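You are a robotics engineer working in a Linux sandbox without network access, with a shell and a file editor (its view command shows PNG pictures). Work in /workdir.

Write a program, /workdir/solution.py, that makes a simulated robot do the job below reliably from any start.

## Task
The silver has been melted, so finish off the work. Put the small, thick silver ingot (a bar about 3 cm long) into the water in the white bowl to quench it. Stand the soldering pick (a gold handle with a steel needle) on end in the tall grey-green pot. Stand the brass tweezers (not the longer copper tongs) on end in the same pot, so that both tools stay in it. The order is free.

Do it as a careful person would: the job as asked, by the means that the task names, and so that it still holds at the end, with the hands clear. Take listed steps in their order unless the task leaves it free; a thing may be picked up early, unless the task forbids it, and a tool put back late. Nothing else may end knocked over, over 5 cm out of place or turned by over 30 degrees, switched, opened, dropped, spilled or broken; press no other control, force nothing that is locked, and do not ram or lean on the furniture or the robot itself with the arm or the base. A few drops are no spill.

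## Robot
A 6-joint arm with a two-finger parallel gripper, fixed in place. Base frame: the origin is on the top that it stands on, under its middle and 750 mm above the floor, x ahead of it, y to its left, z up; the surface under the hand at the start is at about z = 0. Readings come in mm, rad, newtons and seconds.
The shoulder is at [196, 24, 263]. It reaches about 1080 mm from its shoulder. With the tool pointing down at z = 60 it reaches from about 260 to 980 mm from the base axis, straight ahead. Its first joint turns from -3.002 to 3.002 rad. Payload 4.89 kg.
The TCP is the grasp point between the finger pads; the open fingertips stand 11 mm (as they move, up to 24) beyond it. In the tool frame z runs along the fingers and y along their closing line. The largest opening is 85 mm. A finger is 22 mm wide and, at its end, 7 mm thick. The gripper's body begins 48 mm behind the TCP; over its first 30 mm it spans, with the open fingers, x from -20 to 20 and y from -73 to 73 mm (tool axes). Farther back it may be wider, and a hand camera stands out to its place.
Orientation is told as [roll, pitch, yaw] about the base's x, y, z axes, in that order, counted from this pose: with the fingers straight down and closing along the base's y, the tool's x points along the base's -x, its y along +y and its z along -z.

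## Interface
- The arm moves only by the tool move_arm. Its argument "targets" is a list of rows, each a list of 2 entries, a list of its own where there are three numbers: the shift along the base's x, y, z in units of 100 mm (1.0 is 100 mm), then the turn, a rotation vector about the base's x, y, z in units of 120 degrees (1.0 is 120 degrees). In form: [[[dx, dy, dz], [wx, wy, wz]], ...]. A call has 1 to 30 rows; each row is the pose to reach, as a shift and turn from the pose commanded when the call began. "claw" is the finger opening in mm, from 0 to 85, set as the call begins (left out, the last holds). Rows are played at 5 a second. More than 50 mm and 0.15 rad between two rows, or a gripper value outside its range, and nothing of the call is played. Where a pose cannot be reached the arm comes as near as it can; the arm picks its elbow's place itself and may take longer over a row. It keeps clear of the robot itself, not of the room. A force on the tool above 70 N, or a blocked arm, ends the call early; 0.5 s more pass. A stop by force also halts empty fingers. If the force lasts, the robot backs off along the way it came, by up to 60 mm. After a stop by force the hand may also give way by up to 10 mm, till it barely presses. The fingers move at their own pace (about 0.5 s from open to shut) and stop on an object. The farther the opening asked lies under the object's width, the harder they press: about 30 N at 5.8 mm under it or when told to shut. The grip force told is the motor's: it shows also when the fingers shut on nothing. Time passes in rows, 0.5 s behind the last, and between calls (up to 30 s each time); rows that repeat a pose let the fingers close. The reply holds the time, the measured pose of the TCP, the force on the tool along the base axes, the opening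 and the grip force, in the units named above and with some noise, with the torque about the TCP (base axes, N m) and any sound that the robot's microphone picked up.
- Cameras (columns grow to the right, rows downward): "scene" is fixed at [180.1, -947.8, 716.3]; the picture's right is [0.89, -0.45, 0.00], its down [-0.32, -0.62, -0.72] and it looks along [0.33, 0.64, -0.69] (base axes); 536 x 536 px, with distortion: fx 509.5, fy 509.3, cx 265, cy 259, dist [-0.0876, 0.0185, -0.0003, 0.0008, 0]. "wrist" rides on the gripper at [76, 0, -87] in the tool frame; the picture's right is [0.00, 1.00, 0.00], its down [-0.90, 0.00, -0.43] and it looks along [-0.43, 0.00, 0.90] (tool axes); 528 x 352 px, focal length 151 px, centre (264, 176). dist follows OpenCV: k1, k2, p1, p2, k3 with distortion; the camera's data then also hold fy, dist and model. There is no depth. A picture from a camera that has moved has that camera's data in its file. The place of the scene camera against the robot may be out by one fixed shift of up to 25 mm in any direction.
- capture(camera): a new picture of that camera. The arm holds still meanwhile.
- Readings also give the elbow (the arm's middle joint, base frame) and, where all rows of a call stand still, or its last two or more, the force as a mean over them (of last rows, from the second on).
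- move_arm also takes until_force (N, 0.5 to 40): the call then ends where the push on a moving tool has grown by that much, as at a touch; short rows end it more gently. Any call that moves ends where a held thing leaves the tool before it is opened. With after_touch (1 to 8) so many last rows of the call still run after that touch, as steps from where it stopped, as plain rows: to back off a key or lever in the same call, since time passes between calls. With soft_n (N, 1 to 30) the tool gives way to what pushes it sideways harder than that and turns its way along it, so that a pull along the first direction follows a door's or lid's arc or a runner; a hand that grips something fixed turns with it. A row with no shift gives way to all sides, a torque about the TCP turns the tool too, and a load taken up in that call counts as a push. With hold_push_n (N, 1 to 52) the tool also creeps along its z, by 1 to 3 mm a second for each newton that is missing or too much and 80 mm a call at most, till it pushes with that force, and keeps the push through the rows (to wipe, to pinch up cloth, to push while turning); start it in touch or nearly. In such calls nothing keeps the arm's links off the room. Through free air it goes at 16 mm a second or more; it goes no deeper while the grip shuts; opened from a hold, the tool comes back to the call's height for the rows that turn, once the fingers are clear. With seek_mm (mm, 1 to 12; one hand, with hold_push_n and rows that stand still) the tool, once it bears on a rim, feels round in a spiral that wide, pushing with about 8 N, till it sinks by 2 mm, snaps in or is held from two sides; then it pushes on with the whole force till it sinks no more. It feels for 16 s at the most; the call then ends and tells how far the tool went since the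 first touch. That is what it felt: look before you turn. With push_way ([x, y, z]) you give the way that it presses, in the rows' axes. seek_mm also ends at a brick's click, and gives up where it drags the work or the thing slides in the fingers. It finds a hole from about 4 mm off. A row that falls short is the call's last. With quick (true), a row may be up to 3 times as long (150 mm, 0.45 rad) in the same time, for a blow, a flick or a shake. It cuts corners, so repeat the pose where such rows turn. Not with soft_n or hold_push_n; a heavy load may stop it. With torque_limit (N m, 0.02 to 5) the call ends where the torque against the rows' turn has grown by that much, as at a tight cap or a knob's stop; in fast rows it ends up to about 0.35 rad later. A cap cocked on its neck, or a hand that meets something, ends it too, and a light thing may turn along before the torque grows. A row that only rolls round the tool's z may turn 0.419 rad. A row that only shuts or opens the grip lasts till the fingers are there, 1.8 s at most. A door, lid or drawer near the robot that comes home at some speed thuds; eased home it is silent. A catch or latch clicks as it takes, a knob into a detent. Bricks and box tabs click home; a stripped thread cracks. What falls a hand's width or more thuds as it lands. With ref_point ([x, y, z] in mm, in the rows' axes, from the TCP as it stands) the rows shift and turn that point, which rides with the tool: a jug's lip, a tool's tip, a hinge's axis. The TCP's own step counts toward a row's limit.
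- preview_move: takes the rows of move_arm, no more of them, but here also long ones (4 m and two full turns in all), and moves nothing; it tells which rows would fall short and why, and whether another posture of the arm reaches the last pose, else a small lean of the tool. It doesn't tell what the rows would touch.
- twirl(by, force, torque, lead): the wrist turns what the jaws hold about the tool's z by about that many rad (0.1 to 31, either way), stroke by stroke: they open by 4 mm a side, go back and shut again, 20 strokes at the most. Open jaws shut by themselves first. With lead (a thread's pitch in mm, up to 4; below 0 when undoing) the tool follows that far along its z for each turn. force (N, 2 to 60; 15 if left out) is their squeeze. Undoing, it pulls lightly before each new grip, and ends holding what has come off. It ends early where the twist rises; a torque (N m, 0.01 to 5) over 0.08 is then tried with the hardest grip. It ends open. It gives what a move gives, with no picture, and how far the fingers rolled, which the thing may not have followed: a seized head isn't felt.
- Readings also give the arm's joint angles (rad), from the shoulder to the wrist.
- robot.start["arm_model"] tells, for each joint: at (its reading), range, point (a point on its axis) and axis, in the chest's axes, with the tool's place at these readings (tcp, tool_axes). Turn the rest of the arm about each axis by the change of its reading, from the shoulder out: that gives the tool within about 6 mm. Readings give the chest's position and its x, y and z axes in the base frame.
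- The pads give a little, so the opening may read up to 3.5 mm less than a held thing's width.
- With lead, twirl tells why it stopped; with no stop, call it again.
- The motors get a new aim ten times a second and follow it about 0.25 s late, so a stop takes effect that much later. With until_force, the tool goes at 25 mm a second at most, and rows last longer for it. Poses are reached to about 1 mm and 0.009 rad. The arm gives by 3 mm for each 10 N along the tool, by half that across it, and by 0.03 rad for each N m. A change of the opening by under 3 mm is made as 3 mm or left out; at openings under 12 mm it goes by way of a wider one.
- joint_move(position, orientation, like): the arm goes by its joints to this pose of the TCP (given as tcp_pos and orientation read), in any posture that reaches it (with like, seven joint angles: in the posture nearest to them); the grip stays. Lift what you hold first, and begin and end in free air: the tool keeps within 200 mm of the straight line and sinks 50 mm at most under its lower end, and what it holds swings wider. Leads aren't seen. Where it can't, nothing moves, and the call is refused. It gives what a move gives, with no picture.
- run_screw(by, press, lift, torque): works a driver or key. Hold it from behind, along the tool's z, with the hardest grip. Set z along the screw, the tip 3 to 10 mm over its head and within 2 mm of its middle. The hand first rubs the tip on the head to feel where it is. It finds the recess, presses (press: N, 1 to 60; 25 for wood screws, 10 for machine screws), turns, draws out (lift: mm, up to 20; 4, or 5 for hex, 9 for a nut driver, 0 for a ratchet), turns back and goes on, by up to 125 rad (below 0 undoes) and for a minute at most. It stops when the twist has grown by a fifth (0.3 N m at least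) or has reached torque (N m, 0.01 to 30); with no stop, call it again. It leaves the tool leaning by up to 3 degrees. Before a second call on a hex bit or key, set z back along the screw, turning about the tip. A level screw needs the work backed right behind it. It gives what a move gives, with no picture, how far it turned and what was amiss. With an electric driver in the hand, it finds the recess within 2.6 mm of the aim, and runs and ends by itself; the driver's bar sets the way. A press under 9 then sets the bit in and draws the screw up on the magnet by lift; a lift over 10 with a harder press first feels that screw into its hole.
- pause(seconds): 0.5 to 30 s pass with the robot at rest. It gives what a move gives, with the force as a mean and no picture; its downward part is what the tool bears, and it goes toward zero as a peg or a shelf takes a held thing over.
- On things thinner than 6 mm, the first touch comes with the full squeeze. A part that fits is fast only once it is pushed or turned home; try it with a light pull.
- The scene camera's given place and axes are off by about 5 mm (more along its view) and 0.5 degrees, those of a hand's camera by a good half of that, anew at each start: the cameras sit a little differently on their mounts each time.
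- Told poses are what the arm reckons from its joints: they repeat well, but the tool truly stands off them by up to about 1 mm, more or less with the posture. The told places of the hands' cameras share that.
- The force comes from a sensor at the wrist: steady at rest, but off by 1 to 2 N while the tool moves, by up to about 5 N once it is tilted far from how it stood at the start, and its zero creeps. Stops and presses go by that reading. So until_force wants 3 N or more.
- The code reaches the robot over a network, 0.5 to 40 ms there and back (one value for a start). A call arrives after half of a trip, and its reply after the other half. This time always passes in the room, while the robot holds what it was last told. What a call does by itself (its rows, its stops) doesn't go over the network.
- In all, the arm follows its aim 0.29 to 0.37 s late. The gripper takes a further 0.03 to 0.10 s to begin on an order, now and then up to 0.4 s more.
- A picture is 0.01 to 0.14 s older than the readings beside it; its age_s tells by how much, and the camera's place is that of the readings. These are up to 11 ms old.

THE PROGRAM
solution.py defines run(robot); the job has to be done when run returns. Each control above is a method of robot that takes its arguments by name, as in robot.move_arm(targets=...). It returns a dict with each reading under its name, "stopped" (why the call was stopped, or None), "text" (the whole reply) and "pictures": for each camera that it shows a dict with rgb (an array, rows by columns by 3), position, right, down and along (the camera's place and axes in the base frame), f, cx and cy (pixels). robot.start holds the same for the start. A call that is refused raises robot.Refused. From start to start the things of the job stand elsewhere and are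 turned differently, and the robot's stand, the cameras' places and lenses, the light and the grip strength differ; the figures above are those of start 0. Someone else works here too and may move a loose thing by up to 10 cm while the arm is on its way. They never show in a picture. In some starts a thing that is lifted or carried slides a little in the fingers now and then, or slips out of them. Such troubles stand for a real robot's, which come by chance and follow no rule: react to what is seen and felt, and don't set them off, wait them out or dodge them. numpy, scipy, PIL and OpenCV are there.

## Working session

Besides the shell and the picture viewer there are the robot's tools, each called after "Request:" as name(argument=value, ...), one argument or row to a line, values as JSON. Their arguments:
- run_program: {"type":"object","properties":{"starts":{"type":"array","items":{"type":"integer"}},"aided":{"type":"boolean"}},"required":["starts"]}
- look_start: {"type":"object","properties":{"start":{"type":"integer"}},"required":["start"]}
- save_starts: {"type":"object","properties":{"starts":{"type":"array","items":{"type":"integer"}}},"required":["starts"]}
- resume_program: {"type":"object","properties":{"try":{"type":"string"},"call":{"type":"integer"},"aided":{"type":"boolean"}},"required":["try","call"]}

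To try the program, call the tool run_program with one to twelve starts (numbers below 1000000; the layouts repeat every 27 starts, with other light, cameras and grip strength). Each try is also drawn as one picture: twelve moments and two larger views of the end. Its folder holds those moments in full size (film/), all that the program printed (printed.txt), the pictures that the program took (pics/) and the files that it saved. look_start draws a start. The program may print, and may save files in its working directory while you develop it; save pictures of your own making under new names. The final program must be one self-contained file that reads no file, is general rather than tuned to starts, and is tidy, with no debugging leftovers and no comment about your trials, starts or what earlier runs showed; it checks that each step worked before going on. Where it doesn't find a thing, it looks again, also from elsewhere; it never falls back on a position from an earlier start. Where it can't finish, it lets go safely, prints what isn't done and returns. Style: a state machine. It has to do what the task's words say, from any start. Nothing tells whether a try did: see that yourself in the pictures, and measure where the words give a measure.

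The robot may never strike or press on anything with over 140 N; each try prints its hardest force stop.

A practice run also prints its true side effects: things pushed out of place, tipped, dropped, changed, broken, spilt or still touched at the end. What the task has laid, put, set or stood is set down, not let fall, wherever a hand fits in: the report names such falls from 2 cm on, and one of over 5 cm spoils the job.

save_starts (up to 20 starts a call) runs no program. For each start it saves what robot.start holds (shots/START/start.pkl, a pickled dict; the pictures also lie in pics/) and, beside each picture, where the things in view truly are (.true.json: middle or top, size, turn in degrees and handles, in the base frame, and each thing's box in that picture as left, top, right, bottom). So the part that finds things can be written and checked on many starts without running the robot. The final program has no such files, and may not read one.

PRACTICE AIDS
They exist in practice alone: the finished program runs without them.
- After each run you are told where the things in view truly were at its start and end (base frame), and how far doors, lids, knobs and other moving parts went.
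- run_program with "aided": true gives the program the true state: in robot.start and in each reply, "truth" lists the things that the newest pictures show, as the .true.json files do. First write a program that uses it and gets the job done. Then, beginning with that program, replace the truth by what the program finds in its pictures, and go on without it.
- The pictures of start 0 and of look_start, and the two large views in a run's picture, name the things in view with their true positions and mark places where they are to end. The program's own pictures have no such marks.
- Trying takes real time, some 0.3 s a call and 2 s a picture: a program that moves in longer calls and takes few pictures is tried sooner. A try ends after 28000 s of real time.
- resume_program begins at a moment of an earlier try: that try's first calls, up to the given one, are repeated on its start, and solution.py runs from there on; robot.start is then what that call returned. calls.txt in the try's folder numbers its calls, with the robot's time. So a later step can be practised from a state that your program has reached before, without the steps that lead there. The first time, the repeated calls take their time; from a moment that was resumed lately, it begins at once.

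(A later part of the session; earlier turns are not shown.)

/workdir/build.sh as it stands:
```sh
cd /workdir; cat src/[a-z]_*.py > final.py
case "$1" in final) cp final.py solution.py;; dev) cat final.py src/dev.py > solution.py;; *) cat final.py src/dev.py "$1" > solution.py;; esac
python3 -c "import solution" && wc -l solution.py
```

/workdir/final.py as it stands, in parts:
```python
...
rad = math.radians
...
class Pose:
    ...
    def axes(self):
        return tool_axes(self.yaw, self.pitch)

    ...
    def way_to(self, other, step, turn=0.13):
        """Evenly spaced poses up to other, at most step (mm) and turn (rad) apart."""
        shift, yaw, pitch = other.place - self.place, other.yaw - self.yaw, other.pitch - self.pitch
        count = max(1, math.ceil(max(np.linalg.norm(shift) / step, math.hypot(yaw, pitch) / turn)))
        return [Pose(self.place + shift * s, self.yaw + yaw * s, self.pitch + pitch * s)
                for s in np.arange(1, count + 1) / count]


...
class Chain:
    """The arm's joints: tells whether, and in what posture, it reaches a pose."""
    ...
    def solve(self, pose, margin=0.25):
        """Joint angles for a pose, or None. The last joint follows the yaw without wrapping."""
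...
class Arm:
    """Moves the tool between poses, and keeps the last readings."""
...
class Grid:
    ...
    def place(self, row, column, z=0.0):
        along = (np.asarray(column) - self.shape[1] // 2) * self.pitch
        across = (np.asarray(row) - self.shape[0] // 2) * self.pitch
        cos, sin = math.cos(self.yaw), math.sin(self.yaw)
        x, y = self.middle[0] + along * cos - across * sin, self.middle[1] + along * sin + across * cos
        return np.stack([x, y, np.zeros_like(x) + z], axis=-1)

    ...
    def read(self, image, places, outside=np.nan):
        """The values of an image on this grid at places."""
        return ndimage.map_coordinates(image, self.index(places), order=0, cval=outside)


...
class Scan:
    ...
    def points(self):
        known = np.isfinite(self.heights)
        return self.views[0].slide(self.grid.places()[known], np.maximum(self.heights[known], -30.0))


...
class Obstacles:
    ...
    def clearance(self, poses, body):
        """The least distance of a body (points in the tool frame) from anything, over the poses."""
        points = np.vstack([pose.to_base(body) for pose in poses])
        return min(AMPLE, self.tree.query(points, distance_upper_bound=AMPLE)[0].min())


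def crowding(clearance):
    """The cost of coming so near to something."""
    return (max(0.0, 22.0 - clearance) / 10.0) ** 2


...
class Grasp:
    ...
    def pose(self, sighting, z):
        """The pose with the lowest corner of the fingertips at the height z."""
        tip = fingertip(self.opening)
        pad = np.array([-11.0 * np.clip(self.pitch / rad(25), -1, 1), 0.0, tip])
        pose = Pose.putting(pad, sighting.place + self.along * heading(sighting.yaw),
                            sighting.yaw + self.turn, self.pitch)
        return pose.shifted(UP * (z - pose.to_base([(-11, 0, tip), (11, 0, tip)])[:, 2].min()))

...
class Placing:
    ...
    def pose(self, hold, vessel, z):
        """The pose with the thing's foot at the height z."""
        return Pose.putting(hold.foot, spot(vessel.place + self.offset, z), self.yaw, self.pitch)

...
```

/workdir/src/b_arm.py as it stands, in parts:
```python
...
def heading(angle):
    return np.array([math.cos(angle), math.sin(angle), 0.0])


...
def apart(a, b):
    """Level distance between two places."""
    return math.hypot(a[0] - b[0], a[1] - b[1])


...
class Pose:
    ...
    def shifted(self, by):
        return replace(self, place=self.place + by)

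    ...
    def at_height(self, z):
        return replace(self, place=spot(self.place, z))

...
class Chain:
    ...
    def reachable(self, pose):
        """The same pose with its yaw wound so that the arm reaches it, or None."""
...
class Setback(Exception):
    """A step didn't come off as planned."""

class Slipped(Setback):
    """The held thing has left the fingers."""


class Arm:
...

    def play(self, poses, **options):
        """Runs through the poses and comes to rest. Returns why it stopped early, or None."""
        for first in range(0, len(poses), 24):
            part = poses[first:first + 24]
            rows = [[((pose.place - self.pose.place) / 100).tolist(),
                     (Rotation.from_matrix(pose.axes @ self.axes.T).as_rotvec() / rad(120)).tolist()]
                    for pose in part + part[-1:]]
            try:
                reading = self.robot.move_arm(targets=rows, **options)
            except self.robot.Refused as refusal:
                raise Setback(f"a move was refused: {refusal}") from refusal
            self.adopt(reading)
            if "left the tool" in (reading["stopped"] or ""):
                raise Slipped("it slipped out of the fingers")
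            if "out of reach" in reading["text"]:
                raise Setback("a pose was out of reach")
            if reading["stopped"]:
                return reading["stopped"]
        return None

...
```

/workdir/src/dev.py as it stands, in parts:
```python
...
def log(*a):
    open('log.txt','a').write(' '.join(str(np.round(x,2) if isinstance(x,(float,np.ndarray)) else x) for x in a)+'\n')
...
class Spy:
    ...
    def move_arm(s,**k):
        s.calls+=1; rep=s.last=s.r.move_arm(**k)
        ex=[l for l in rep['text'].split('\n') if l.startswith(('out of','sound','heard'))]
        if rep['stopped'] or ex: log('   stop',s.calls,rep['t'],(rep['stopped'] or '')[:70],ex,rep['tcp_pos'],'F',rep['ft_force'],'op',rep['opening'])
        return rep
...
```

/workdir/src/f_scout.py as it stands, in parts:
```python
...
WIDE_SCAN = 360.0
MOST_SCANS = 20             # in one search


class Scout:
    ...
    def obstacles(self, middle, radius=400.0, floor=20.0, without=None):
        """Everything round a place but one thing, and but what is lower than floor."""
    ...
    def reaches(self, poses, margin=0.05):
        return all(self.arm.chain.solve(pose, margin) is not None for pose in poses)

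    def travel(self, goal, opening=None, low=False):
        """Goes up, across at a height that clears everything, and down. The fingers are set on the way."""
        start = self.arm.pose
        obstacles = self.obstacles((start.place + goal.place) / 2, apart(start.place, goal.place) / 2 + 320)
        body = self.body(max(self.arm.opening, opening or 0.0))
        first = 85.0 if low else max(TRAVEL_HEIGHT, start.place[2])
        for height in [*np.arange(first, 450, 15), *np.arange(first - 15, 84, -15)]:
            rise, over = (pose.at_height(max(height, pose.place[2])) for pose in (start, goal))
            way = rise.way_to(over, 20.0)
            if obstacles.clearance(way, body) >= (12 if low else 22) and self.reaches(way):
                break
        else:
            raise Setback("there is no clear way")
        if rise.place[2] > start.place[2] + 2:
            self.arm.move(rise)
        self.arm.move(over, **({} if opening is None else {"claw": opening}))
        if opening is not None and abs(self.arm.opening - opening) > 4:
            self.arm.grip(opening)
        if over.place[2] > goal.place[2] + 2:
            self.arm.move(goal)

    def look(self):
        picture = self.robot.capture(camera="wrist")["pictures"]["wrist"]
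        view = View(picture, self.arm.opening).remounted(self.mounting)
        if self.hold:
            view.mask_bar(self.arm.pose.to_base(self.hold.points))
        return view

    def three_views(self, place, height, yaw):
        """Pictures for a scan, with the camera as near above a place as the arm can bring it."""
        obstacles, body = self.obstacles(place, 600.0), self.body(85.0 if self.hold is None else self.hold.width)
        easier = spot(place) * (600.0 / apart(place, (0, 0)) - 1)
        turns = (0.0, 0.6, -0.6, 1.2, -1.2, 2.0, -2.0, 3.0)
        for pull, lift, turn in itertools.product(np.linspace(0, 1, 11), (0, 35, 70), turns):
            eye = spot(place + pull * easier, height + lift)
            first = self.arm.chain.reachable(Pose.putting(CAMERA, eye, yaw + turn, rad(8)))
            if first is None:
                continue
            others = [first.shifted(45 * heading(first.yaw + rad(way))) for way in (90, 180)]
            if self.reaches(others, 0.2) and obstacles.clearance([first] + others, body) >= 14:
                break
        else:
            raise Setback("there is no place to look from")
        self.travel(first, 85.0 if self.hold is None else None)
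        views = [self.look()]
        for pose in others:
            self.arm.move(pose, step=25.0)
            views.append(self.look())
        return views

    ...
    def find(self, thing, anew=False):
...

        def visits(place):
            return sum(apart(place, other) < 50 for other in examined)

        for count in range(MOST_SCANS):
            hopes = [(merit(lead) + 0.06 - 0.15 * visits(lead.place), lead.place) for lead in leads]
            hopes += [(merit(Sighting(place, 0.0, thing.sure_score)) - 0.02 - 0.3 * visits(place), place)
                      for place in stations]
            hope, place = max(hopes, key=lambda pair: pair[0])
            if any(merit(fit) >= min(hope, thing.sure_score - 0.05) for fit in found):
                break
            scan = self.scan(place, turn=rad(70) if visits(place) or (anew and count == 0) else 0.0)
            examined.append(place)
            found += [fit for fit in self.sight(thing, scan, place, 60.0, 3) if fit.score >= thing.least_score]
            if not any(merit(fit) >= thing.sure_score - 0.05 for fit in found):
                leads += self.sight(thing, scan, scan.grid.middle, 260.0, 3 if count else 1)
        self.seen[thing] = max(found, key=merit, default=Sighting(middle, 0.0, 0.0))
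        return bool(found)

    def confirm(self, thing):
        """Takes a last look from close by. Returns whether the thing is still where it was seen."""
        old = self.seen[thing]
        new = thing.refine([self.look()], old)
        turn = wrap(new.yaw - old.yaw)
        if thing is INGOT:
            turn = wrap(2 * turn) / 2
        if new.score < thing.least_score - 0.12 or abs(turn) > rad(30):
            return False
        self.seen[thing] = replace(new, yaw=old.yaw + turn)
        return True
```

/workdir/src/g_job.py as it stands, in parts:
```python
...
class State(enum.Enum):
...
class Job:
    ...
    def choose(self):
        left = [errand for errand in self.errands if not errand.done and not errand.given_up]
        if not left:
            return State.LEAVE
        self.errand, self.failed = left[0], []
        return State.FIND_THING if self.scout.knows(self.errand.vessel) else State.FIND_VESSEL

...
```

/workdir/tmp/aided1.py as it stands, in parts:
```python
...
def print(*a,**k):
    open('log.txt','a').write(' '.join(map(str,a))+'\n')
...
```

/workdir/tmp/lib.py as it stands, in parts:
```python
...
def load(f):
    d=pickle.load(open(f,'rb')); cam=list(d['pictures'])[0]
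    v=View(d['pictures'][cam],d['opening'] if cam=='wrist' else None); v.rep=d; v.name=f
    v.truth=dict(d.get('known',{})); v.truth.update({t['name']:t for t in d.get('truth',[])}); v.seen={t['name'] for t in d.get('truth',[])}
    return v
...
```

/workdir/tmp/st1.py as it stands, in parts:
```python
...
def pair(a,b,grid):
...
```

```bash
cd /workdir && cat src/g_job.py; cat src/dev.py; cat tmp/sab1.py; cat tmp/brief.sh; cat tmp/lib.py
```

```text
# ---------------------------------------------------------------- the job

class State(enum.Enum):
    SURVEY = enum.auto()
    CHOOSE = enum.auto()
    FIND_VESSEL = enum.auto()
    FIND_THING = enum.auto()
    TAKE = enum.auto()
    CARRY = enum.auto()
    SET_DOWN = enum.auto()
    CHECK = enum.auto()
    LAY_ASIDE = enum.auto()
    LEAVE = enum.auto()
    END = enum.auto()


@dataclass
class Errand:
    """One thing that has to go into one vessel."""
    thing: Bar
    vessel: Vessel
    done: bool = False
    setbacks: int = 0
    trouble: str = "it wasn't begun"
    let_go: bool = False        # it was felt to touch the vessel's floor, and released there

    @property
    def given_up(self):
        return self.setbacks >= 10


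class Job:
    """The state machine. Each state's method does one step and returns the next state."""

    def __init__(self, robot):
        self.scout = Scout(robot)
        self.arm = self.scout.arm
        self.errands = [Errand(INGOT, BOWL), Errand(TWEEZERS, POT), Errand(PICK, POT)]
        self.errand = self.errands[0]
        self.failed = []        # (place, grasp or placing) that came to nothing
        self.unconfirmed = None
        self.placing = None

    def run(self):
        steps = {State.SURVEY: self.survey, State.CHOOSE: self.choose, State.FIND_VESSEL: self.find_vessel,
                 State.FIND_THING: self.find_thing, State.TAKE: self.take, State.CARRY: self.carry,
                 State.SET_DOWN: self.set_down, State.CHECK: self.check, State.LAY_ASIDE: self.lay_aside,
                 State.LEAVE: self.leave}
        state = State.SURVEY
        while state is not State.END:
            try:
                state = steps[state]()
            except Setback as setback:
                state = self.recover(state, setback)
        for errand in self.errands:
            if not errand.done:
                print(f"Not done: the {errand.thing.name} into the {errand.vessel.name} ({errand.trouble}).")

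    def recover(self, state, setback):
        """Where to go on after a setback in a state."""
        errand, scout = self.errand, self.scout
        errand.setbacks, errand.trouble = errand.setbacks + 1, str(setback)
        if state is State.LEAVE or errand.setbacks > 14:
            return State.END
        if state is State.SURVEY:
            return State.LEAVE if errand.given_up else State.SURVEY
        if isinstance(setback, Slipped) and scout.hold:
            scout.seen[errand.thing] = Sighting(spot(self.arm.pose.to_base(scout.hold.points.mean(axis=0))), 0.0, 0.0)
            scout.hold = None
            if apart(scout.seen[errand.thing].place, scout.seen[errand.vessel].place) < 130:
                return State.CHECK
        if scout.hold:
            return State.LAY_ASIDE if errand.given_up or state is State.LAY_ASIDE else State.FIND_VESSEL
        if errand.given_up:
            return State.CHOOSE
        return state if state in (State.FIND_VESSEL, State.CHECK) else State.FIND_THING

    def survey(self):
        self.scout.survey()
        return State.CHOOSE

    def choose(self):
        left = [errand for errand in self.errands if not errand.done and not errand.given_up]
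        if not left:
            return State.LEAVE
        self.errand, self.failed = left[0], []
        return State.FIND_THING if self.scout.knows(self.errand.vessel) else State.FIND_VESSEL

    def search(self, thing):
        if not self.scout.find(thing, anew=self.errand.setbacks > 0):
            self.errand.setbacks += 4
            raise Setback(f"the {thing.name} wasn't found")

    def find_vessel(self):
        self.search(self.errand.vessel)
        return State.CARRY if self.scout.hold else State.FIND_THING

    def find_thing(self):
        self.search(self.errand.thing)
        return State.TAKE

    def confirm(self, thing):
        """A last look. It is passed over only where a second scan has shown the thing unmoved."""
        place = self.scout.seen[thing].place
        if not self.scout.confirm(thing) and (self.unconfirmed is None or apart(self.unconfirmed, place) > 6):
            self.unconfirmed = place
            raise Setback(f"the {thing.name} wasn't where it had been seen")
        self.unconfirmed = None

    def cheapest(self, options, poses_of, obstacles, body_of, place):
        """The option, of those that the arm reaches, that costs least with its crowding and its failures."""
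        room, best, least = self.scout.room, None, math.inf
        arm_heights = room.least_arm_heights()
        for option in sorted(options, key=lambda option: option.cost):
            cost = option.cost + 2.0 * sum(option.resembles(tried) and apart(at, place) < 15 for at, tried in self.failed)
            poses = poses_of(option)
            wrist = self.arm.chain.wrist_points(poses) if cost < least else None
            if wrist is None:
                continue
            clearance = min(obstacles.clearance(poses, body_of(option)),
                            np.min(wrist[:, 2] - room.grid.read(arm_heights, wrist)))
            if clearance >= 5 and cost + crowding(clearance) < least:
                best, least = option, cost + crowding(clearance)
        if best is None:
            raise Setback("the hand has no room there")
        return best

    def take(self):
        thing, scout, arm = self.errand.thing, self.scout, self.arm
        sighting = scout.seen[thing]
        support = max(0.0, sighting.place[2] - (12.0 if thing is INGOT else 5.0))
        grasp = self.cheapest(grasps(thing), lambda option: [option.pose(sighting, support + z) for z in (0, 40)],
                              scout.obstacles(sighting.place, floor=support + 17, without=thing),
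                              lambda option: hand_points(option.opening), sighting.place)
        scout.travel(arm.chain.reachable(grasp.pose(sighting, support + 40)), grasp.opening)
        self.confirm(thing)
        sighting = scout.seen[thing]
        self.failed.append((sighting.place, grasp))
        above, near, far = (grasp.pose(sighting, z).wound_like(arm.pose) for z in (support + 40, support + 8, -6))
        arm.move(above)
        arm.feel(near, far)
        underside = arm.pose.to_base([(x, 0, fingertip(grasp.opening)) for x in (-11, 11)])[:, 2].min()
        arm.move(arm.pose.shifted(UP * (2.7 if grasp.crosswise else 1.0)))
        arm.grip(0.0)
        least, most = (27.0, 31.0) if grasp.crosswise else thing.widths
        if not least <= arm.opening <= most:
            arm.grip(grasp.opening)
            scout.misses.append((thing, sighting.place))
            raise Setback(f"the fingers didn't shut on the {thing.name}")
        lying = replace(sighting, place=spot(sighting.place, underside + (0.0 if thing is INGOT else 4.5)))
        scout.hold = Hold(thing, grasp, arm.opening, arm.pose.to_tool(axis_points(thing, lying)))
        del scout.seen[thing]
        self.failed.pop()
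        arm.move(arm.pose.shifted(UP * 30), step=10.0)
        self.feel_hold()
        return State.LAY_ASIDE if grasp.to_shift else State.CARRY

    def feel_hold(self):
        if self.arm.opening < min(0.4 * self.scout.hold.width, 5.0):
            raise Slipped("it slipped out of the fingers")

    def carry(self):
        vessel, scout, arm, hold = self.errand.vessel, self.scout, self.arm, self.scout.hold
        sighting = scout.seen[vessel]

        def poses_of(placing):
            over, down = (placing.pose(hold, sighting, z) for z in (vessel.height + 27, vessel.floor))
            level = replace(over, pitch=hold.grasp.pitch)
            return [level] + level.way_to(over, 40.0, 0.4) + over.way_to(down, 22.0) + [down.backed(45)]

        self.placing = self.cheapest(placings(hold, arm.pose.yaw, shared=bool(scout.standing)), poses_of,
                                     scout.obstacles(sighting.place, without=vessel),
                                     lambda option: scout.body(hold.width + 12), sighting.place)
        over = arm.chain.reachable(self.placing.pose(hold, sighting, vessel.height + 27))
        scout.travel(replace(over, pitch=hold.grasp.pitch), low=True)
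        arm.move(over)
        self.feel_hold()
        self.confirm(vessel)
        return State.SET_DOWN

    def set_down(self):
        vessel, scout, arm, hold = self.errand.vessel, self.scout, self.arm, self.scout.hold
        play = 8.0 if hold.thing is INGOT else 20.0
        over, near, far = (self.placing.pose(hold, scout.seen[vessel], z).wound_like(arm.pose)
                           for z in (vessel.height + 27, vessel.floor + play, vessel.floor - play))
        arm.move(over)
        touched = arm.feel(near, far)
        self.feel_hold()
        if not touched or arm.pose.to_base(hold.foot)[2] > vessel.floor + play:
            self.failed.append((scout.seen[vessel].place, self.placing))
            arm.move(over, step=15.0)
            raise Setback(f"the {hold.thing.name} didn't come down on the floor of the {vessel.name}")
        self.let_go()
        self.errand.let_go = True
        arm.move(arm.pose.backed(45), step=15.0)
        return State.CHECK

    def let_go(self):
        self.arm.move(self.arm.pose.shifted(UP * 0.8))
        self.arm.grip(max(20.0, self.scout.hold.width + 11))
        self.scout.hold = None

    def check(self):
        """Looks into the vessel, from up to three sides, for the thing."""
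        errand, scout = self.errand, self.scout
        thing, vessel = errand.thing, errand.vessel
        for turn in (0.0, rad(90), rad(90))[:3 if errand.let_go else 1]:
            place = scout.seen[vessel].place
            aside = 0.0 if vessel is BOWL else 35.0 * heading(self.arm.pose.yaw + turn + rad(90))
            scan = scout.scan(place + aside, CLOSE_SCAN if vessel is BOWL else 325.0, turn)
            scout.seen[vessel] = (scout.sight(vessel, scan, place, 120.0) + [scout.seen[vessel]])[0]
            if vessel is BOWL:
                errand.done = lies_in_water(scan.views, scout.seen[BOWL])
            elif (rim := stands_in_pot(scan.views, scout.seen[POT], thing)) is not None:
                errand.done, scout.standing[thing] = True, rim
            if errand.done:
                scout.seen.pop(thing, None)
                return State.CHOOSE
        scout.seen.setdefault(thing, Sighting(spot(scout.seen[vessel].place), 0.0, 0.0))
        errand.let_go, errand.trouble = False, f"it doesn't show in the {vessel.name}"
        errand.setbacks += 1
        return State.CHOOSE if errand.given_up else State.FIND_THING

    def lay_aside(self):
        """Lays the held thing on bare table, where there is room to take it anew."""
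        scout, arm, hold = self.scout, self.arm, self.scout.hold
        regrasp = grasps(hold.thing)[0]
        obstacles = scout.obstacles(arm.pose.place, 700.0, floor=14.0)
        spots = [Berth(Sighting(place + UP * 5, arm.pose.yaw - hold.grasp.turn + rad(turn), 0.0),
                       0.2 * abs(rad(turn)) + 0.1 * number)
                 for number, place in enumerate(scout.room.free_spots(arm.pose.place)) for turn in range(-180, 180, 30)]
        berth = self.cheapest(spots, lambda option: [grasp.pose(option.sighting, 0.0) for grasp in (hold.grasp, regrasp)],
                              obstacles, lambda option: scout.body(hold.width + 12), arm.pose.place)
        scout.travel(arm.chain.reachable(hold.grasp.pose(berth.sighting, 30.0)), low=True)
        arm.feel(*(hold.grasp.pose(berth.sighting, z).wound_like(arm.pose) for z in (10.0, -6.0)))
        self.let_go()
        scout.seen[hold.thing] = berth.sighting
        return State.CHOOSE if self.errand.given_up else State.FIND_THING

    def leave(self):
        pose = self.arm.pose
        self.scout.travel(pose.at_height(max(pose.place[2], 260.0)))
        return State.END


def run(robot):
    Job(robot).run()

# ======================= development harness (not part of the final program)
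import pickle, time, traceback
def log(*a):
    open('log.txt','a').write(' '.join(str(np.round(x,2) if isinstance(x,(float,np.ndarray)) else x) for x in a)+'\n')
TRUE={'silver ingot':'silver ingot','brass tweezers':'brass tweezers','soldering pick':'soldering pick','grey-green pot':'brush pot','white bowl':'quench bowl'}
class Spy:
    def __init__(s,robot):
        s.r=robot; s.start=robot.start; s.Refused=robot.Refused; s.n=0; s.calls=0; s.truth={}; s.last=robot.start; s.note(robot.start); s.job=None; s.tag='x'; s.prev={}
    def note(s,rep):
        for t in rep.get('truth',[]): s.truth[t['name']]=t
    def move_arm(s,**k):
        s.calls+=1; rep=s.last=s.r.move_arm(**k)
        ex=[l for l in rep['text'].split('\n') if l.startswith(('out of','sound','heard'))]
        if rep['stopped'] or ex: log('   stop',s.calls,rep['t'],(rep['stopped'] or '')[:70],ex,rep['tcp_pos'],'F',rep['ft_force'],'op',rep['opening'])
        return rep
    def capture(s,**k):
        s.calls+=1; rep=s.r.capture(**k); s.note(rep); a=s.job.arm; d=dict(rep)
        d.update(tool_p=a.pose.place,tool_R=a.axes,opening=a.opening,t=s.last['t'],known=dict(s.truth),mounting=s.job.scout.mounting)
        h=s.job.scout.hold
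        if h: d['hold']=(h.thing.name,h.points)
        pickle.dump(d,open(f'c{s.n:02d}_{k["camera"]}_{s.tag}.pkl','wb')); s.n+=1
        for t in rep.get('truth',[]):
            n=t['name']
            if 'size' not in t or 'star' in n or sum(u['name']==n for u in rep['truth'])>1: continue
            if h and TRUE[h.thing.name]==n:
                log('   inhand',np.round(a.pose.to_tool(t['centre'])-h.points.mean(0)),'tilt',t['tilt'],'exp',round(math.degrees(h.slope-a.pose.pitch)),'op',a.opening)
            elif n in s.prev and np.linalg.norm(np.subtract(t['centre'],s.prev[n]))>2.5: log('   moved',n,s.prev[n],'->',t['centre'],t.get('yaw'),t.get('tilt'))
            else: s.prev.setdefault(n,t['centre']); continue
            s.prev[n]=t['centre']
        return rep
def _err(spy,thing,s):
    t=spy.truth.get(TRUE[thing.name])
    if not t: return ''
    e=s.place-t['centre']; y=rad(t['yaw'])
    return f'err al {e@heading(y):.1f} ac {e@heading(y+math.pi/2):.1f} z {e[2]:.0f}'+('' if isinstance(thing,Vessel) else f' turn {math.degrees(wrap(s.yaw-y)):.1f}')
def _wrap(obj,name,after=None,before=None):
    f=getattr(obj,name)
    def g(*a,**k):
        if before: before(*a,**k)
        r=f(*a,**k)
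        if after: after(r,*a,**k)
        return r
    setattr(obj,name,g)
def run(robot):
    spy=Spy(robot); job=spy.job=Job(spy); sc=job.scout; t0=time.process_time()
    def enter(n):
        def f(*a): spy.tag=n+'_'+job.errand.thing.name.split()[1]; log(n.upper(),job.errand.thing.name,'call',spy.calls,'t',spy.last['t'],'pic',spy.n)
        return f
    for n in 'survey find_vessel find_thing take carry set_down check lay_aside leave'.split(): _wrap(job,n,before=enter(n))
    _wrap(job,'recover',lambda r,st,e:log('!! SETBACK',st.name,e,'->',r.name))
    _wrap(sc,'survey',lambda r:log('   mount',np.r_[sc.mounting[:3],np.degrees(sc.mounting[3:])],'middle',sc.middle))
    _wrap(sc,'find',lambda r,t,**k:log('   found',t.name,*((sc.seen[t].place,float(sc.seen[t].score),_err(spy,t,sc.seen[t])) if r else ('NO',))))
    _wrap(sc,'confirm',lambda r,t:log('   confirm',r,sc.seen[t].place,float(sc.seen[t].score),_err(spy,t,sc.seen[t])))
    def chosen(r,options,poses_of,obstacles,body_of,place):
        d={k:(round(math.degrees(v)) if k in('yaw','turn','pitch') else v if v is True else np.round(v,1).tolist()) for k,v in vars(r).items() if k!='sighting' and v is not False and k!='opening'}
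        log('   plan',d,getattr(getattr(r,'sighting',None),'place',''),'clear',round(obstacles.clearance(poses_of(r),body_of(r))))
    _wrap(job,'cheapest',chosen)
    _wrap(job.arm,'grip',lambda r,o:log('   grip',o,'->',job.arm.opening,spy.last['gripper_force'],job.arm.pose.place))
    _wrap(job,'let_go',before=lambda:log('   foot at',job.arm.pose.to_base(sc.hold.foot)))
    if 'sabotage' in globals(): sabotage(job,spy)
    try: job.run()
    except Exception: log(traceback.format_exc()); raise
    log('END',[(e.done,e.setbacks) for e in job.errands],'t',spy.last['t'],'calls',spy.calls,'pics',spy.n,'cpu',round(time.process_time()-t0))

def sabotage(job,spy):
    import zlib
    rng=np.random.default_rng(zlib.crc32(spy.start['pictures']['scene']['rgb'].tobytes())+SEED)
    arm,sc=job.arm,job.scout
    # forced drops: once for each thing, at a random place of the carry
    plan={t.name:(int(rng.integers(0,4)),rng.uniform(0.1,1)) for t in (INGOT,TWEEZERS,PICK) if rng.random()<P_DROP}
    count={}
    real=spy.move_arm
    def move_arm(**k):
        h=sc.hold
        if h and h.thing.name in plan and 'until_force' not in k and 'claw' not in k:
            n=count[h.thing.name]=count.get(h.thing.name,-1)+1
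            which,frac=plan[h.thing.name]
            if n>=which or spy.tag.startswith('set_down'):
                del plan[h.thing.name]
                rows=k['targets'][:max(1,int(len(k['targets'])*frac))]
                real(targets=rows); z=[[[0,0,0],[0,0,0]]]
                real(targets=z*3,claw=h.width+10); rep=dict(real(targets=z*3,claw=0))
                rep['stopped']='stopped in row 1: the held thing left the tool'
                log('!! SETBACK (forced drop)',h.thing.name,rep['tcp_pos'],'op',rep['opening'])
                return rep
        return real(**k)
    spy.move_arm=move_arm
    if LOOKS:
        sd=job.set_down
        def set_down():
            h=sc.hold
            if h.thing is not INGOT:
                pot=sc.seen[POT]; over,ins=(job.placing.pose(h,pot,z).wound_like(arm.pose) for z in (112,70)); tag=spy.tag
                for name,shift in (('in',0),('out',46)):
                    by=shift*heading(over.yaw)
                    if shift and sc.obstacles(pot.place,without=POT).clearance([ins.shifted(by)],sc.body(h.width))<12: continue
                    arm.move(over.shifted(by)); hit=arm.play(arm.pose.way_to(ins.shifted(by),10.),until_force=4.0)
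                    if not hit:
                        spy.tag=name+'_'+h.thing.name.split()[1]; sc.look(); pickle.dump(pot.place,open(f'pot{spy.n-1}.pkl','wb'))
                    arm.move(over.shifted(by))
                spy.tag=tag
            return sd()
        job.set_down=set_down
for d in "$@"; do echo "== $d $(grep ^END $d/log.txt)"; grep "SETBACK\|left the\|Error\|sound\|heard\|LAY_ASIDE\|confirm False" $d/log.txt | sed 's/   */ /g' | cut -c1-170; grep "found\|confirm True" $d/log.txt | awk '{for(i=1;i<=NF;i++) if($i=="err"){ if($(i+2)^2>64||$(i+4)^2>12||$(i-1)<0.62) print}}' | sed 's/   */ /g' | cut -c1-130; echo "   clear" $(grep -o "clear [0-9]*" $d/log.txt | cut -d' ' -f2); done
import glob,pickle,sys,os,time
src=''.join(open(f).read() for f in sorted(glob.glob('/workdir/src/[a-z]_*.py')))
exec(compile(src,'src','exec'),globals())
def load(f):
    d=pickle.load(open(f,'rb')); cam=list(d['pictures'])[0]
    v=View(d['pictures'][cam],d['opening'] if cam=='wrist' else None); v.rep=d; v.name=f
    v.truth=dict(d.get('known',{})); v.truth.update({t['name']:t for t in d.get('truth',[])}); v.seen={t['name'] for t in d.get('truth',[])}
    return v
def u8(a,lo,hi): return np.clip((a-lo)/(hi-lo)*255,0,255).astype(np.uint8)
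def grey(a,lo,hi): return cv2.cvtColor(u8(a,lo,hi),cv2.COLOR_GRAY2BGR)
def heat(a,lo,hi):
    im=cv2.applyColorMap(u8(np.nan_to_num(a,nan=lo),lo,hi),cv2.COLORMAP_TURBO); im[~np.isfinite(a)]=0; return im
def bgr(c): return np.ascontiguousarray(np.clip(c,0,255).astype(np.uint8)[...,::-1])
def montage(ims,cols,out='/workdir/tmp/a.png',sc=1):
    ims=[cv2.resize(i,None,fx=sc,fy=sc,interpolation=cv2.INTER_NEAREST if sc>1 else cv2.INTER_AREA) for i in ims]
    H=max(i.shape[0] for i in ims)+2; W=max(i.shape[1] for i in ims)+2
    ims=[cv2.copyMakeBorder(i,0,H-i.shape[0],0,W-i.shape[1],0) for i in ims]
    while len(ims)%cols: ims.append(np.zeros_like(ims[0]))
    cv2.imwrite(out,np.vstack([np.hstack(ims[i:i+cols]) for i in range(0,len(ims),cols)])); print('written')
def label(im,t): cv2.putText(im,t,(3,12),0,0.42,(0,255,255),1); return im
def triple(f):
    n=int(os.path.basename(f)[1:].split('_')[0]); return [load(pk(os.path.dirname(f),n+k)) for k in range(3)]
def scan(f):
    c=f'/workdir/tmp/cache/{f.replace("/","_")}.npy'; vs=triple(f); s=Scan.__new__(Scan)
    if os.path.exists(c): s.views=vs; s.grid=Grid(vs[0].eye,0.0,900.,900.,2.0); s.heights=np.load(c)
    else: s.__init__(vs); np.save(c,s.heights.astype(np.float32))
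    return s
def mtriple(f):
    vs=triple(f); m=load(pk(os.path.dirname(f),10)).rep['mounting']; return [v.remounted(m) for v in vs]
def pk(d,n): return glob.glob(f'{d}/c{n:02d}_*')[0]
```

```bash
cd /workdir && cp solution.py tmp/prev_solution.py && grep -n "out of\|SETBACK" runs/015*_15*/log.txt | head -20 | cut -c1-330; ls -d runs/015*
cat final.py > solution.py; cat >> solution.py <<'EOF'

def run(robot):
    import time
    arm=Arm(robot)
    def prev(poses):
        rows=[[((p.place-arm.pose.place)/100).tolist(),(Rotation.from_matrix(p.axes@arm.axes.T).as_rotvec()/rad(120)).tolist()] for p in poses]
        t=time.time()
        try: r=robot.preview_move(targets=rows)
        except robot.Refused as e: print('REFUSED',e); return
        print({k:v for k,v in r.items() if k!='pictures'}, round(time.time()-t,2))
    prev([Pose(np.array([400.,-500,250]),0.,0.)])
    prev([Pose(np.array([400.,-500,250]),0.,0.),Pose(np.array([1400.,-500,250]),0.,0.)])
    # map
    for yaw in (0.,rad(-90),rad(90)):
      print('yaw',yaw)
      for y in range(-700,-50,75):
        line=''
        for x in range(-200,450,50):
            p=Pose(np.array([x,y,215.]),yaw,0.1)
            rows=[[((q.place-arm.pose.place)/100).tolist(),(Rotation.from_matrix(q.axes@arm.axes.T).as_rotvec()/rad(120)).tolist()] for q in arm.pose.way_to(p,150.,0.5)]
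            r=robot.preview_move(targets=rows)['text']
            ok=arm.chain.solve(p,0.05) is not None
            line+=('B' if 'body' in r else 'x' if 'short' in r and 'no row' not in r.lower() else '.')+(' ' if ok else '!')
            if 'body' in r and x==0 and yaw==0: last=r
        print(y,line)
    print(last)
EOF
```

```text
runs/015_start10
runs/015_start11
runs/015_start12
runs/015_start15
runs/015_start18
runs/015_start7
runs/015_start8
runs/015_start9grep: runs/015*_15*/log.txt: No such file or directory
```

Request:
run_program(
  starts=[15],
  aided=true,
)

```text
start 15: the program ran to its end; ended at 6 s after 353 calls; force stops 0; side effects: none; picture: runs/016_start15/film.png
truly, at the start (base frame, mm): silver ingot middle [430.0, -640.0, 26.0], turned 0.0 degrees; quench bowl middle [605.0, -583.0, 23.0], turned -46.0 degrees; soldering pick middle [273.0, -516.0, 4.0], turned 133.0 degrees; brush pot middle [332.0, -389.0, 43.0], turned 110.0 degrees; brass tweezers middle [229.0, -510.0, 5.0], turned 136.0 degrees; steel stake middle [-135.0, -612.0, 55.0], turned 0.0 degrees; clear pot middle [-93.0, -618.0, 39.0], turned 0.0 degrees; soldering block middle [-6.0, -542.0, 36.0], turned 21.0 degrees; wire rack middle [-27.0, -507.0, 7.0], turned 0.0 degrees; soldering board middle [-15.0, -499.0, 22.0], turned 0.0 degrees; copper tongs middle [-289.0, -555.0, 6.0], turned 90.0 degrees; copper tongs arm middle [-304.0, -549.0, 6.0], turned to -0.0 degrees (shut 0.0, open 9.0); pickle pot lid middle [-415.0, -540.0, 125.0], turned 0.0 degrees; pickle pot dial middle [-415.0, -623.0, 33.0], turned to 0.0 degrees (shut 0.0, open 90.0)
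truly, at the end (base frame, mm): silver ingot middle [430.0, -640.0, 26.0], turned 0.0 degrees; quench bowl middle [605.0, -583.0, 23.0], turned -46.0 degrees; soldering pick middle [273.0, -516.0, 4.0], turned 133.0 degrees; brush pot middle [332.0, -389.0, 43.0], turned 110.0 degrees; brass tweezers middle [229.0, -510.0, 5.0], turned 136.0 degrees; steel stake middle [-135.0, -612.0, 55.0], turned 0.0 degrees; clear pot middle [-93.0, -618.0, 39.0], turned 0.0 degrees; soldering block middle [-6.0, -542.0, 36.0], turned 21.0 degrees; wire rack middle [-27.0, -507.0, 7.0], turned 0.0 degrees; soldering board middle [-15.0, -499.0, 22.0], turned 0.0 degrees; copper tongs middle [-289.0, -555.0, 6.0], turned 90.0 degrees; copper tongs arm middle [-304.0, -549.0, 6.0], turned to -0.0 degrees (shut 0.0, open 9.0); pickle pot lid middle [-415.0, -540.0, 125.0], turned 0.0 degrees; pickle pot dial middle [-415.0, -623.0, 33.0], turned to 0.0 degrees (shut 0.0, open 90.0)
truly, parts that move: copper tongs arm turns from 0 (shut) to 9 (open) degrees: -0 at the start, -0 to -0 on the way, -0 at the end; pickle pot dial turns from 0 (shut) to 90 (open) degrees: 0 at the start, 0 to 0 on the way, 0 at the end
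name': 'steel stake', 'centre': [-135.0, -612.0, 55.0], 'size': [18.0, 18.0, 50.0], 'yaw': 0.0, 'tilt': 0, 'foot_top_z': [30.0, 80.0]}, {'name': 'clear pot', 'centre': [-93.0, -618.0, 39.0], 'size': [38.0, 37.0, 19.0], 'yaw': 0.0, 'tilt': 0, 'foot_top_z': [30.0, 49.0]}, {'name': 'soldering block', 'centre': [-6.0, -542.0, 36.0], 'size': [140.0, 100.0, 13.0], 'yaw': 21.0, 'tilt': 0, 'foot_top_z': [30.0, 43.0]}, {'name': 'wire rack', 'centre': [-27.0, -507.0, 7.0], 'size': [406.0, 265.0, 14.0], 'yaw': 0.0, 'tilt': 0, 'foot_top_z': [0.0, 14.0]}, {'name': 'soldering board', 'centre': [-15.0, -499.0, 22.0], 'size': [300.0, 300.0, 16.0], 'yaw': 0.0, 'tilt': 0, 'foot_top_z': [14.0, 30.0]}, {'name': 'copper tongs', 'centre': [-289.0, -555.0, 6.0], 'size': [210.0, 17.0, 12.0], 'yaw': 90.0, 'tilt': 0, 'foot_top_z': [0.0, 12.0]}, {'name': 'copper tongs arm', 'centre': [-304.0, -549.0, 6.0], 'moves': 'turns', 'axis': [0.0, 0.0, -1.0], 'pivot': [-296.0, -619.0, 6.0], 'now': -0.0, 'shut_open': [0.0, 9.0]}, {'name': 'pickle pot lid', 'centre': [-415.0, -540.0, 125.0], 'size': [132.0, 132.0, 43.0], 'yaw': 0.0, 'tilt': 0, 'foot_top_z': [103.0, 146.0]}, {'name': 'pickle pot dial', 'centre': [-415.0, -623.0, 33.0], 'handles': [[-415.0, -624.0, 33.0]], 'moves': 'turns', 'axis': [0.0, 1.0, 0.0], 'pivot': [-415.0, -615.0, 33.0], 'now': 0.0, 'shut_open': [0.0, 90.0]}]} 0.15
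REFUSED 15.013 is not a number from -15 to 15
yaw 0.0
-700 B B . . . . . . . . . . . 
-625 B B B B . . . . . . . . . 
-550 B B B B B . . . . . . . . 
-475 B B B B B B . . . . . . . 
-400 B B B B B B B . . . . . . 
-325 B B B B B B B B . . . . . 
-250 B B B B B B B B B . . . . 
-175 B!B!B B B B B B B B . . . 
-100 B!B!B!B!B!B!B!B B B B . . 
yaw -1.5707963267948966
-700 B B . . . . . . . . . . . 
-625 B B B B . . . . . . . . . 
-550 B B B B B . . . . . . . . 
-475 B B B B B B . . . . . . . 
-400 B B B B B B B . . . . . . 
-325 B B B B B B B B . . . . . 
-250 B B B B B B B B B . . . . 
-175 B B B B B B B B B B . . . 
-100 B!B!B!B!B!B!B!B B B B . . 
yaw 1.5707963267948966
-700 B!B!x!x!x!x!x!x!x!.!. . . 
-625 B!B!B!B!x!x!x!x!x!.!. . . 
-550 B!B!B!B!B!x!x!x!x!.!. . . 
-475 B!B!B!B!B!B!x!x!x!. . . . 
-400 B!B!B!B!B!B!B!x!x!. . . . 
-325 B!B!B!B!B!B!B!B!x!. . . . 
-250 B!B!B!B!B!B!B!B!B!. . . . 
-175 B!B!B!B!B!B!B!B!B!B . . . 
-100 B!B!B!B!B!B!B!B!B!B B . . 
would fall short: row 1, 2, 3, 4, 5 (row 1: the arm would meet the robot's body; short by 75.0 mm and 0.0 rad; no clear posture reaches the last pose from here)
```

```bash
cd /workdir && head -c 400 runs/016_start15/printed.txt; echo; grep -o "^{[^[]*" runs/016_start15/printed.txt | head; grep -n "out of\|SETBACK" runs/015_start15/log.txt | head -8 | cut -c1-330
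cat > tmp/t30.py <<'EOF'
exec(open('/workdir/tmp/lib.py').read())
st=pickle.load(open(glob.glob('/workdir/shots/15/start.pkl')[0],'rb')) if os.path.exists('/workdir/shots/15/start.pkl') else None
print(os.listdir('/workdir/shots')[:40])
ch=Chain(st); print(ch.points.round(),ch.home)
for x,y in ((-150,-700),(-100,-700),(-50,-625),(0,-625),(0,-550),(50,-550),(50,-475),(100,-475),(100,-400),(150,-400),(150,-325),(200,-325),(200,-250),(250,-250),(250,-175),(300,-175),(300,-100),(350,-100)):
    print(x,y,np.round(ch.solve(Pose(np.array([x,y,215.]),0.,0.1),0.05),2))
EOF
python3 tmp/t30.py
```

```text
{'stopped': None, 'text': 'every row is in reach', 'every row is in reach': '', 'truth': [{'name': 'silver ingot', 'centre': [430.0, -640.0, 26.0], 'size': [30.0, 14.0, 12.0], 'yaw': 0.0, 'tilt': 0, 'foot_top_z': [20.0, 32.0]}, {'name': 'quench bowl', 'centre': [605.0, -583.0, 23.0], 'size': [104.0, 101.0, 46.0], 'yaw': -46.0, 'tilt': 0, 'foot_top_z': [0.0, 46.0]}, {'name': 'soldering pick', 'cent
{'stopped': None, 'text': 'every row is in reach', 'every row is in reach': '', 'truth': 
31:!! SETBACK (forced drop) brass tweezers [265.3, -545.6, 57.0] op 0.0
32:!! SETBACK TAKE it slipped out of the fingers -> FIND_THING
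35:   stop 183 386.6  ["out of reach, approached as far as the arm can: row 2 (row 2: the arm would meet the robot's body; short by 39.0 mm and 0.0 rad)"] [64.0, -276.3, 214.4] F [0.8, 0.8, 0.5] op 84.8
36:!! SETBACK FIND_THING a pose was out of reach -> FIND_THING
38:   stop 272 595.7  ["out of reach, approached as far as the arm can: row 2 (row 2: the arm would meet the robot's body; short by 39.0 mm and 0.0 rad)"] [64.0, -276.3, 214.4] F [1.0, 0.8, 0.7] op 84.8
39:!! SETBACK FIND_THING a pose was out of reach -> FIND_THING
41:   stop 353 778.1  ["out of reach, approached as far as the arm can: row 2 (row 2: the arm would meet the robot's body; short by 38.0 mm and 0.0 rad)"] [63.9, -276.9, 214.7] F [1.3, 0.9, 0.5] op 84.8
42:!! SETBACK FIND_THING a pose was out of reach -> FIND_THING
['3', '39', '23', '33', '8', '5', '17', '35', '26', '27', '21', '9', '2', '11', '25', '13', '6', '14', '19', '29', '30', '24', '36', '7', '0', '31', '22', '20', '10', '18', '15', '32', '37', '12', '16', '4', '38', '1', '28', '34']
[[  60.   -0.  263.]
 [ 188.  -51.  263.]
 [ -38. -267.  579.]
 [-182. -630.  539.]
 [ -64. -676.  539.]
 [-101. -769.  439.]] [-1.94866  0.73304  0.93951  1.67237  1.5708  -1.94866]
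-150 -700 [-2.02  0.63  1.34  2.02  1.66 -2.02]
-100 -700 [-1.95  0.61  1.38  2.03  1.66 -1.95]
-50 -625 [-1.92  0.43  1.67  2.13  1.66 -1.92]
0 -625 [-1.84  0.42  1.68  2.13  1.67 -1.85]
0 -550 [-1.88  0.26  1.91  2.2   1.67 -1.88]
50 -550 [-1.79  0.26  1.91  2.19  1.67 -1.79]
50 -475 [-1.83  0.1   2.11  2.23  1.67 -1.83]
100 -475 [-1.72  0.1   2.1   2.22  1.67 -1.72]
100 -400 [-1.75 -0.08  2.29  2.22  1.67 -1.75]
150 -400 [-1.62 -0.05  2.26  2.21  1.67 -1.62]
150 -325 [-1.63 -0.26  2.42  2.17  1.67 -1.63]
200 -325 [-1.48 -0.2   2.37  2.17  1.67 -1.48]
200 -250 [-1.45 -0.42  2.51  2.08  1.67 -1.45]
250 -250 [-1.28 -0.31  2.45  2.1   1.67 -1.28]
250 -175 [-1.19 -0.52  2.54  1.99  1.66 -1.19]
300 -175 [-1.02 -0.36  2.47  2.05  1.66 -1.02]
300 -100 [-0.85 -0.5   2.53  1.96  1.65 -0.85]
350 -100 [-0.73 -0.32  2.44  2.04  1.64 -0.72]
```

View /workdir/runs/016_start15/film.png

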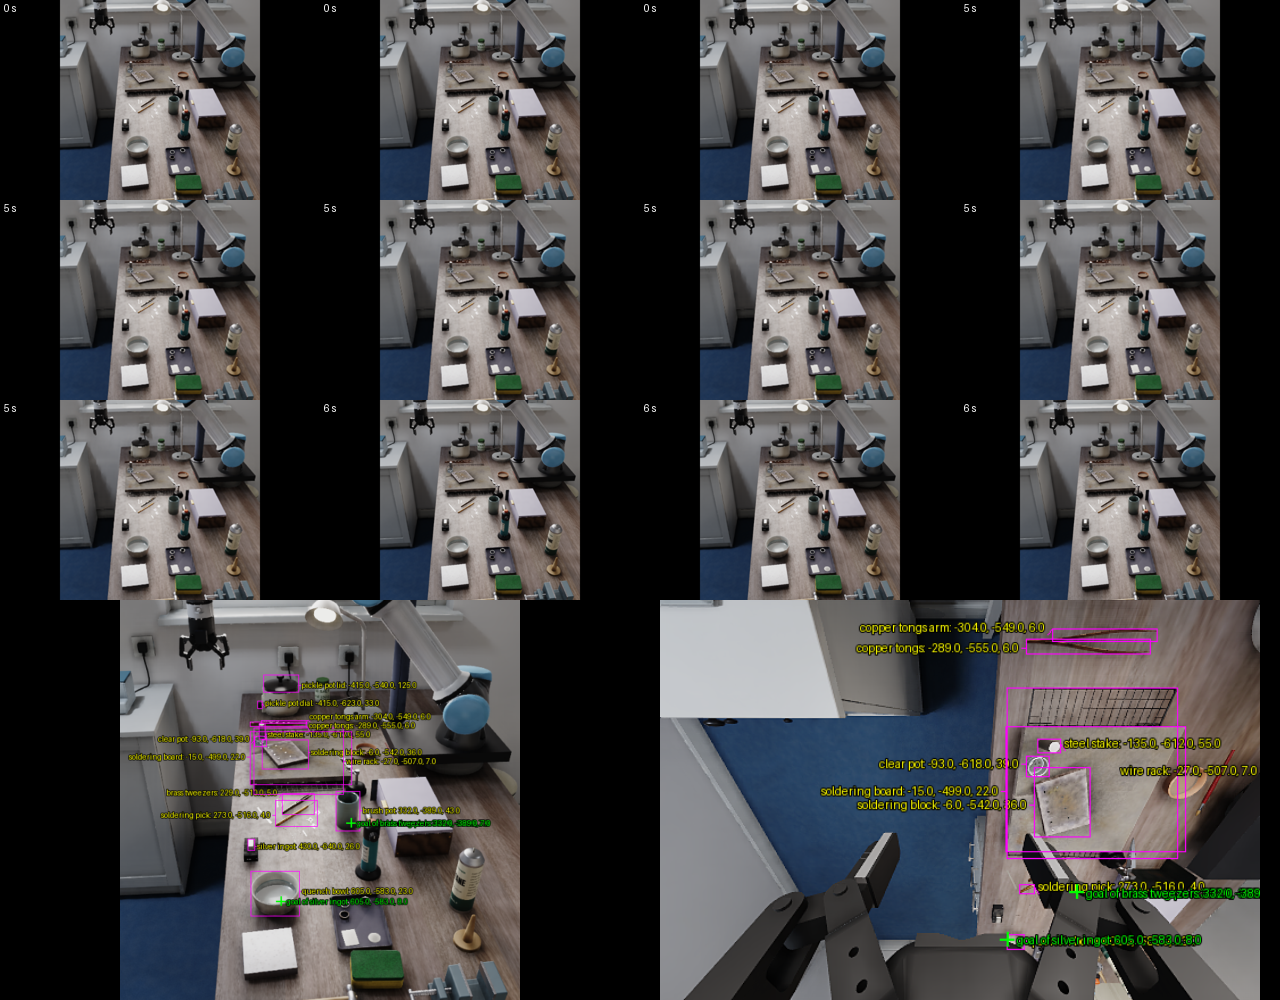

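```bash
cd /workdir && python3 - <<'EOF'
import re
def sub(f,a,b):
    s=open(f).read(); assert s.count(a)==1,(f,a,s.count(a)); open(f,'w').write(s.replace(a,b))
B,F,G='src/b_arm.py','src/f_scout.py','src/g_job.py'
sub(B,'''class Slipped(Setback):''','''class NoWay(Setback):
    """The hand can't be brought to a place; nothing has moved."""


class Slipped(Setback):''')
sub(B,'''    def play(self, poses, **options):
        """Runs through the poses and comes to rest. Returns why it stopped early, or None."""
        for first in range(0, len(poses), 24):
            part = poses[first:first + 24]
            rows = [[((pose.place - self.pose.place) / 100).tolist(),
                     (Rotation.from_matrix(pose.axes @ self.axes.T).as_rotvec() / rad(120)).tolist()]
                    for pose in part + part[-1:]]
            try:
                reading = self.robot.move_arm(targets=rows, **options)
''','''    def rows(self, poses):
        return [[((pose.place - self.pose.place) / 100).tolist(),
                 (Rotation.from_matrix(pose.axes @ self.axes.T).as_rotvec() / rad(120)).tolist()] for pose in poses]

    def gets_to(self, *poses):
        """Whether the arm would get over the first pose and on through them all, clear of its own stand."""
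        top = max(self.pose.place[2], poses[0].place[2])
        stops = (self.pose, self.pose.at_height(top), poses[0].at_height(top)) + poses
        way = [pose for one, other in zip(stops, stops[1:]) for pose in one.way_to(other, 150.0, 0.6)]
        try:
            return "fall short" not in self.robot.preview_move(targets=self.rows(way[:30]))["text"]
        except self.robot.Refused:
            return False

    def play(self, poses, **options):
        """Runs through the poses and comes to rest. Returns why it stopped early, or None."""
        for first in range(0, len(poses), 24):
            part = poses[first:first + 24]
            try:
                reading = self.robot.move_arm(targets=self.rows(part + part[-1:]), **options)
''')
sub(F,'''            if obstacles.clearance(way, body) >= (12 if low else 22) and self.reaches(way):
                break
        else:
            raise Setback("there is no clear way")''','''            if (obstacles.clearance(way, body) >= (12 if low else 22) and self.reaches(way)
                    and self.arm.gets_to(over, goal)):
                break
        else:
            raise NoWay("there is no clear way")''')
sub(F,'''            others = [first.shifted(45 * heading(first.yaw + rad(way))) for way in (90, 180)]
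            if self.reaches(others, 0.2) and obstacles.clearance([first] + others, body) >= 14:
                break
        else:
            raise Setback("there is no place to look from")
        self.travel(first, 85.0 if self.hold is None else None)
        views = [self.look()]
        for pose in others:''','''            poses = [first] + [first.shifted(45 * heading(first.yaw + rad(way))) for way in (90, 180)]
            if self.reaches(poses, 0.2) and obstacles.clearance(poses, body) >= 14 and self.arm.gets_to(*poses):
                break
        else:
            raise NoWay("there is no place to look from")
        self.travel(first, 85.0 if self.hold is None else None)
        views = [self.look()]
        for pose in poses[1:]:''')
sub(F,'''            hope, place = max(hopes, key=lambda pair: pair[0])
''','''            hope, place = max((pair for pair in hopes if apart(pair[1], self.middle) < SEARCH_RANGE),
                              key=lambda pair: pair[0])
''')
sub(F,'''            scan = self.scan(place, turn=rad(70) if visits(place) or (anew and count == 0) else 0.0)
            examined.append(place)
''','''            turn = rad(70) if visits(place) or (anew and count == 0) else 0.0
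            examined.append(place)
            try:
                scan = self.scan(place, turn=turn)
            except NoWay:
                continue
''')
sub(F,'''MOST_SCANS = 20             # in one search
''','''MOST_SCANS = 20             # in one search
SEARCH_RANGE = 450.0        # from the middle of the work
''')
sub(F,'''        if new.score < thing.least_score - 0.12 or abs(turn) > rad(30):''','''        if new.score < thing.least_score - 0.12 or abs(turn) > rad(30) or apart(new.place, old.place) > 10:''')
sub(G,'''            if clearance >= 5 and cost + crowding(clearance) < least:
''','''            if (clearance >= 5 and cost + crowding(clearance) < least
                    and self.arm.gets_to(self.arm.chain.reachable(poses[-1]))):
''')
sub(G,'''            raise Setback("the hand has no room there")''','''            raise NoWay("the hand has no room there")''')
sub(G,'''        self.errand, self.failed = left[0], []
''','''        self.errand = min(left, key=lambda errand: errand.setbacks // 2)
''')
sub(G,'''    def choose(self):
''','''    def choose(self):
        """Takes up the first errand that is left; one that keeps going wrong waits for the others."""
''')
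sub(G,'''        if scout.hold:
            return State.LAY_ASIDE if errand.given_up or state is State.LAY_ASIDE else State.FIND_VESSEL
        if errand.given_up:
            return State.CHOOSE
        return state if state in (State.FIND_VESSEL, State.CHECK) else State.FIND_THING
''','''        if scout.hold:
            self.hold_setbacks += 1
            if errand.given_up or state is State.LAY_ASIDE or self.hold_setbacks > 2:
                return State.LAY_ASIDE
            return State.FIND_VESSEL
        return State.CHECK if errand.let_go and not errand.given_up else State.CHOOSE
''')
sub(G,'''        self.unconfirmed = None
        self.placing = None
''','''        self.unconfirmed = None
        self.hold_setbacks = 0  # since the held thing was taken
        self.placing = None
''')
sub(G,'''        del scout.seen[thing]
        self.failed.pop()
''','''        del scout.seen[thing]
        self.failed.pop()
        self.hold_setbacks = 0
''')
sub(G,'''        errand.setbacks += 1
        return State.CHOOSE if errand.given_up else State.FIND_THING
''','''        errand.setbacks += 1
        return State.CHOOSE
''')
sub(G,'''        scout.seen[hold.thing] = berth.sighting
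        return State.CHOOSE if self.errand.given_up else State.FIND_THING
''','''        scout.seen[hold.thing] = berth.sighting
        return State.CHOOSE
''')
sub('src/dev.py','''    def capture(s,**k):''','''    def preview_move(s,**k):
        s.calls+=1; rep=s.r.preview_move(**k)
        if 'short' in rep['text']: log('   preview',rep['text'][:110])
        return rep
    def capture(s,**k):''')
EOF
bash build.sh dev
```

```text
1471 solution.py
```

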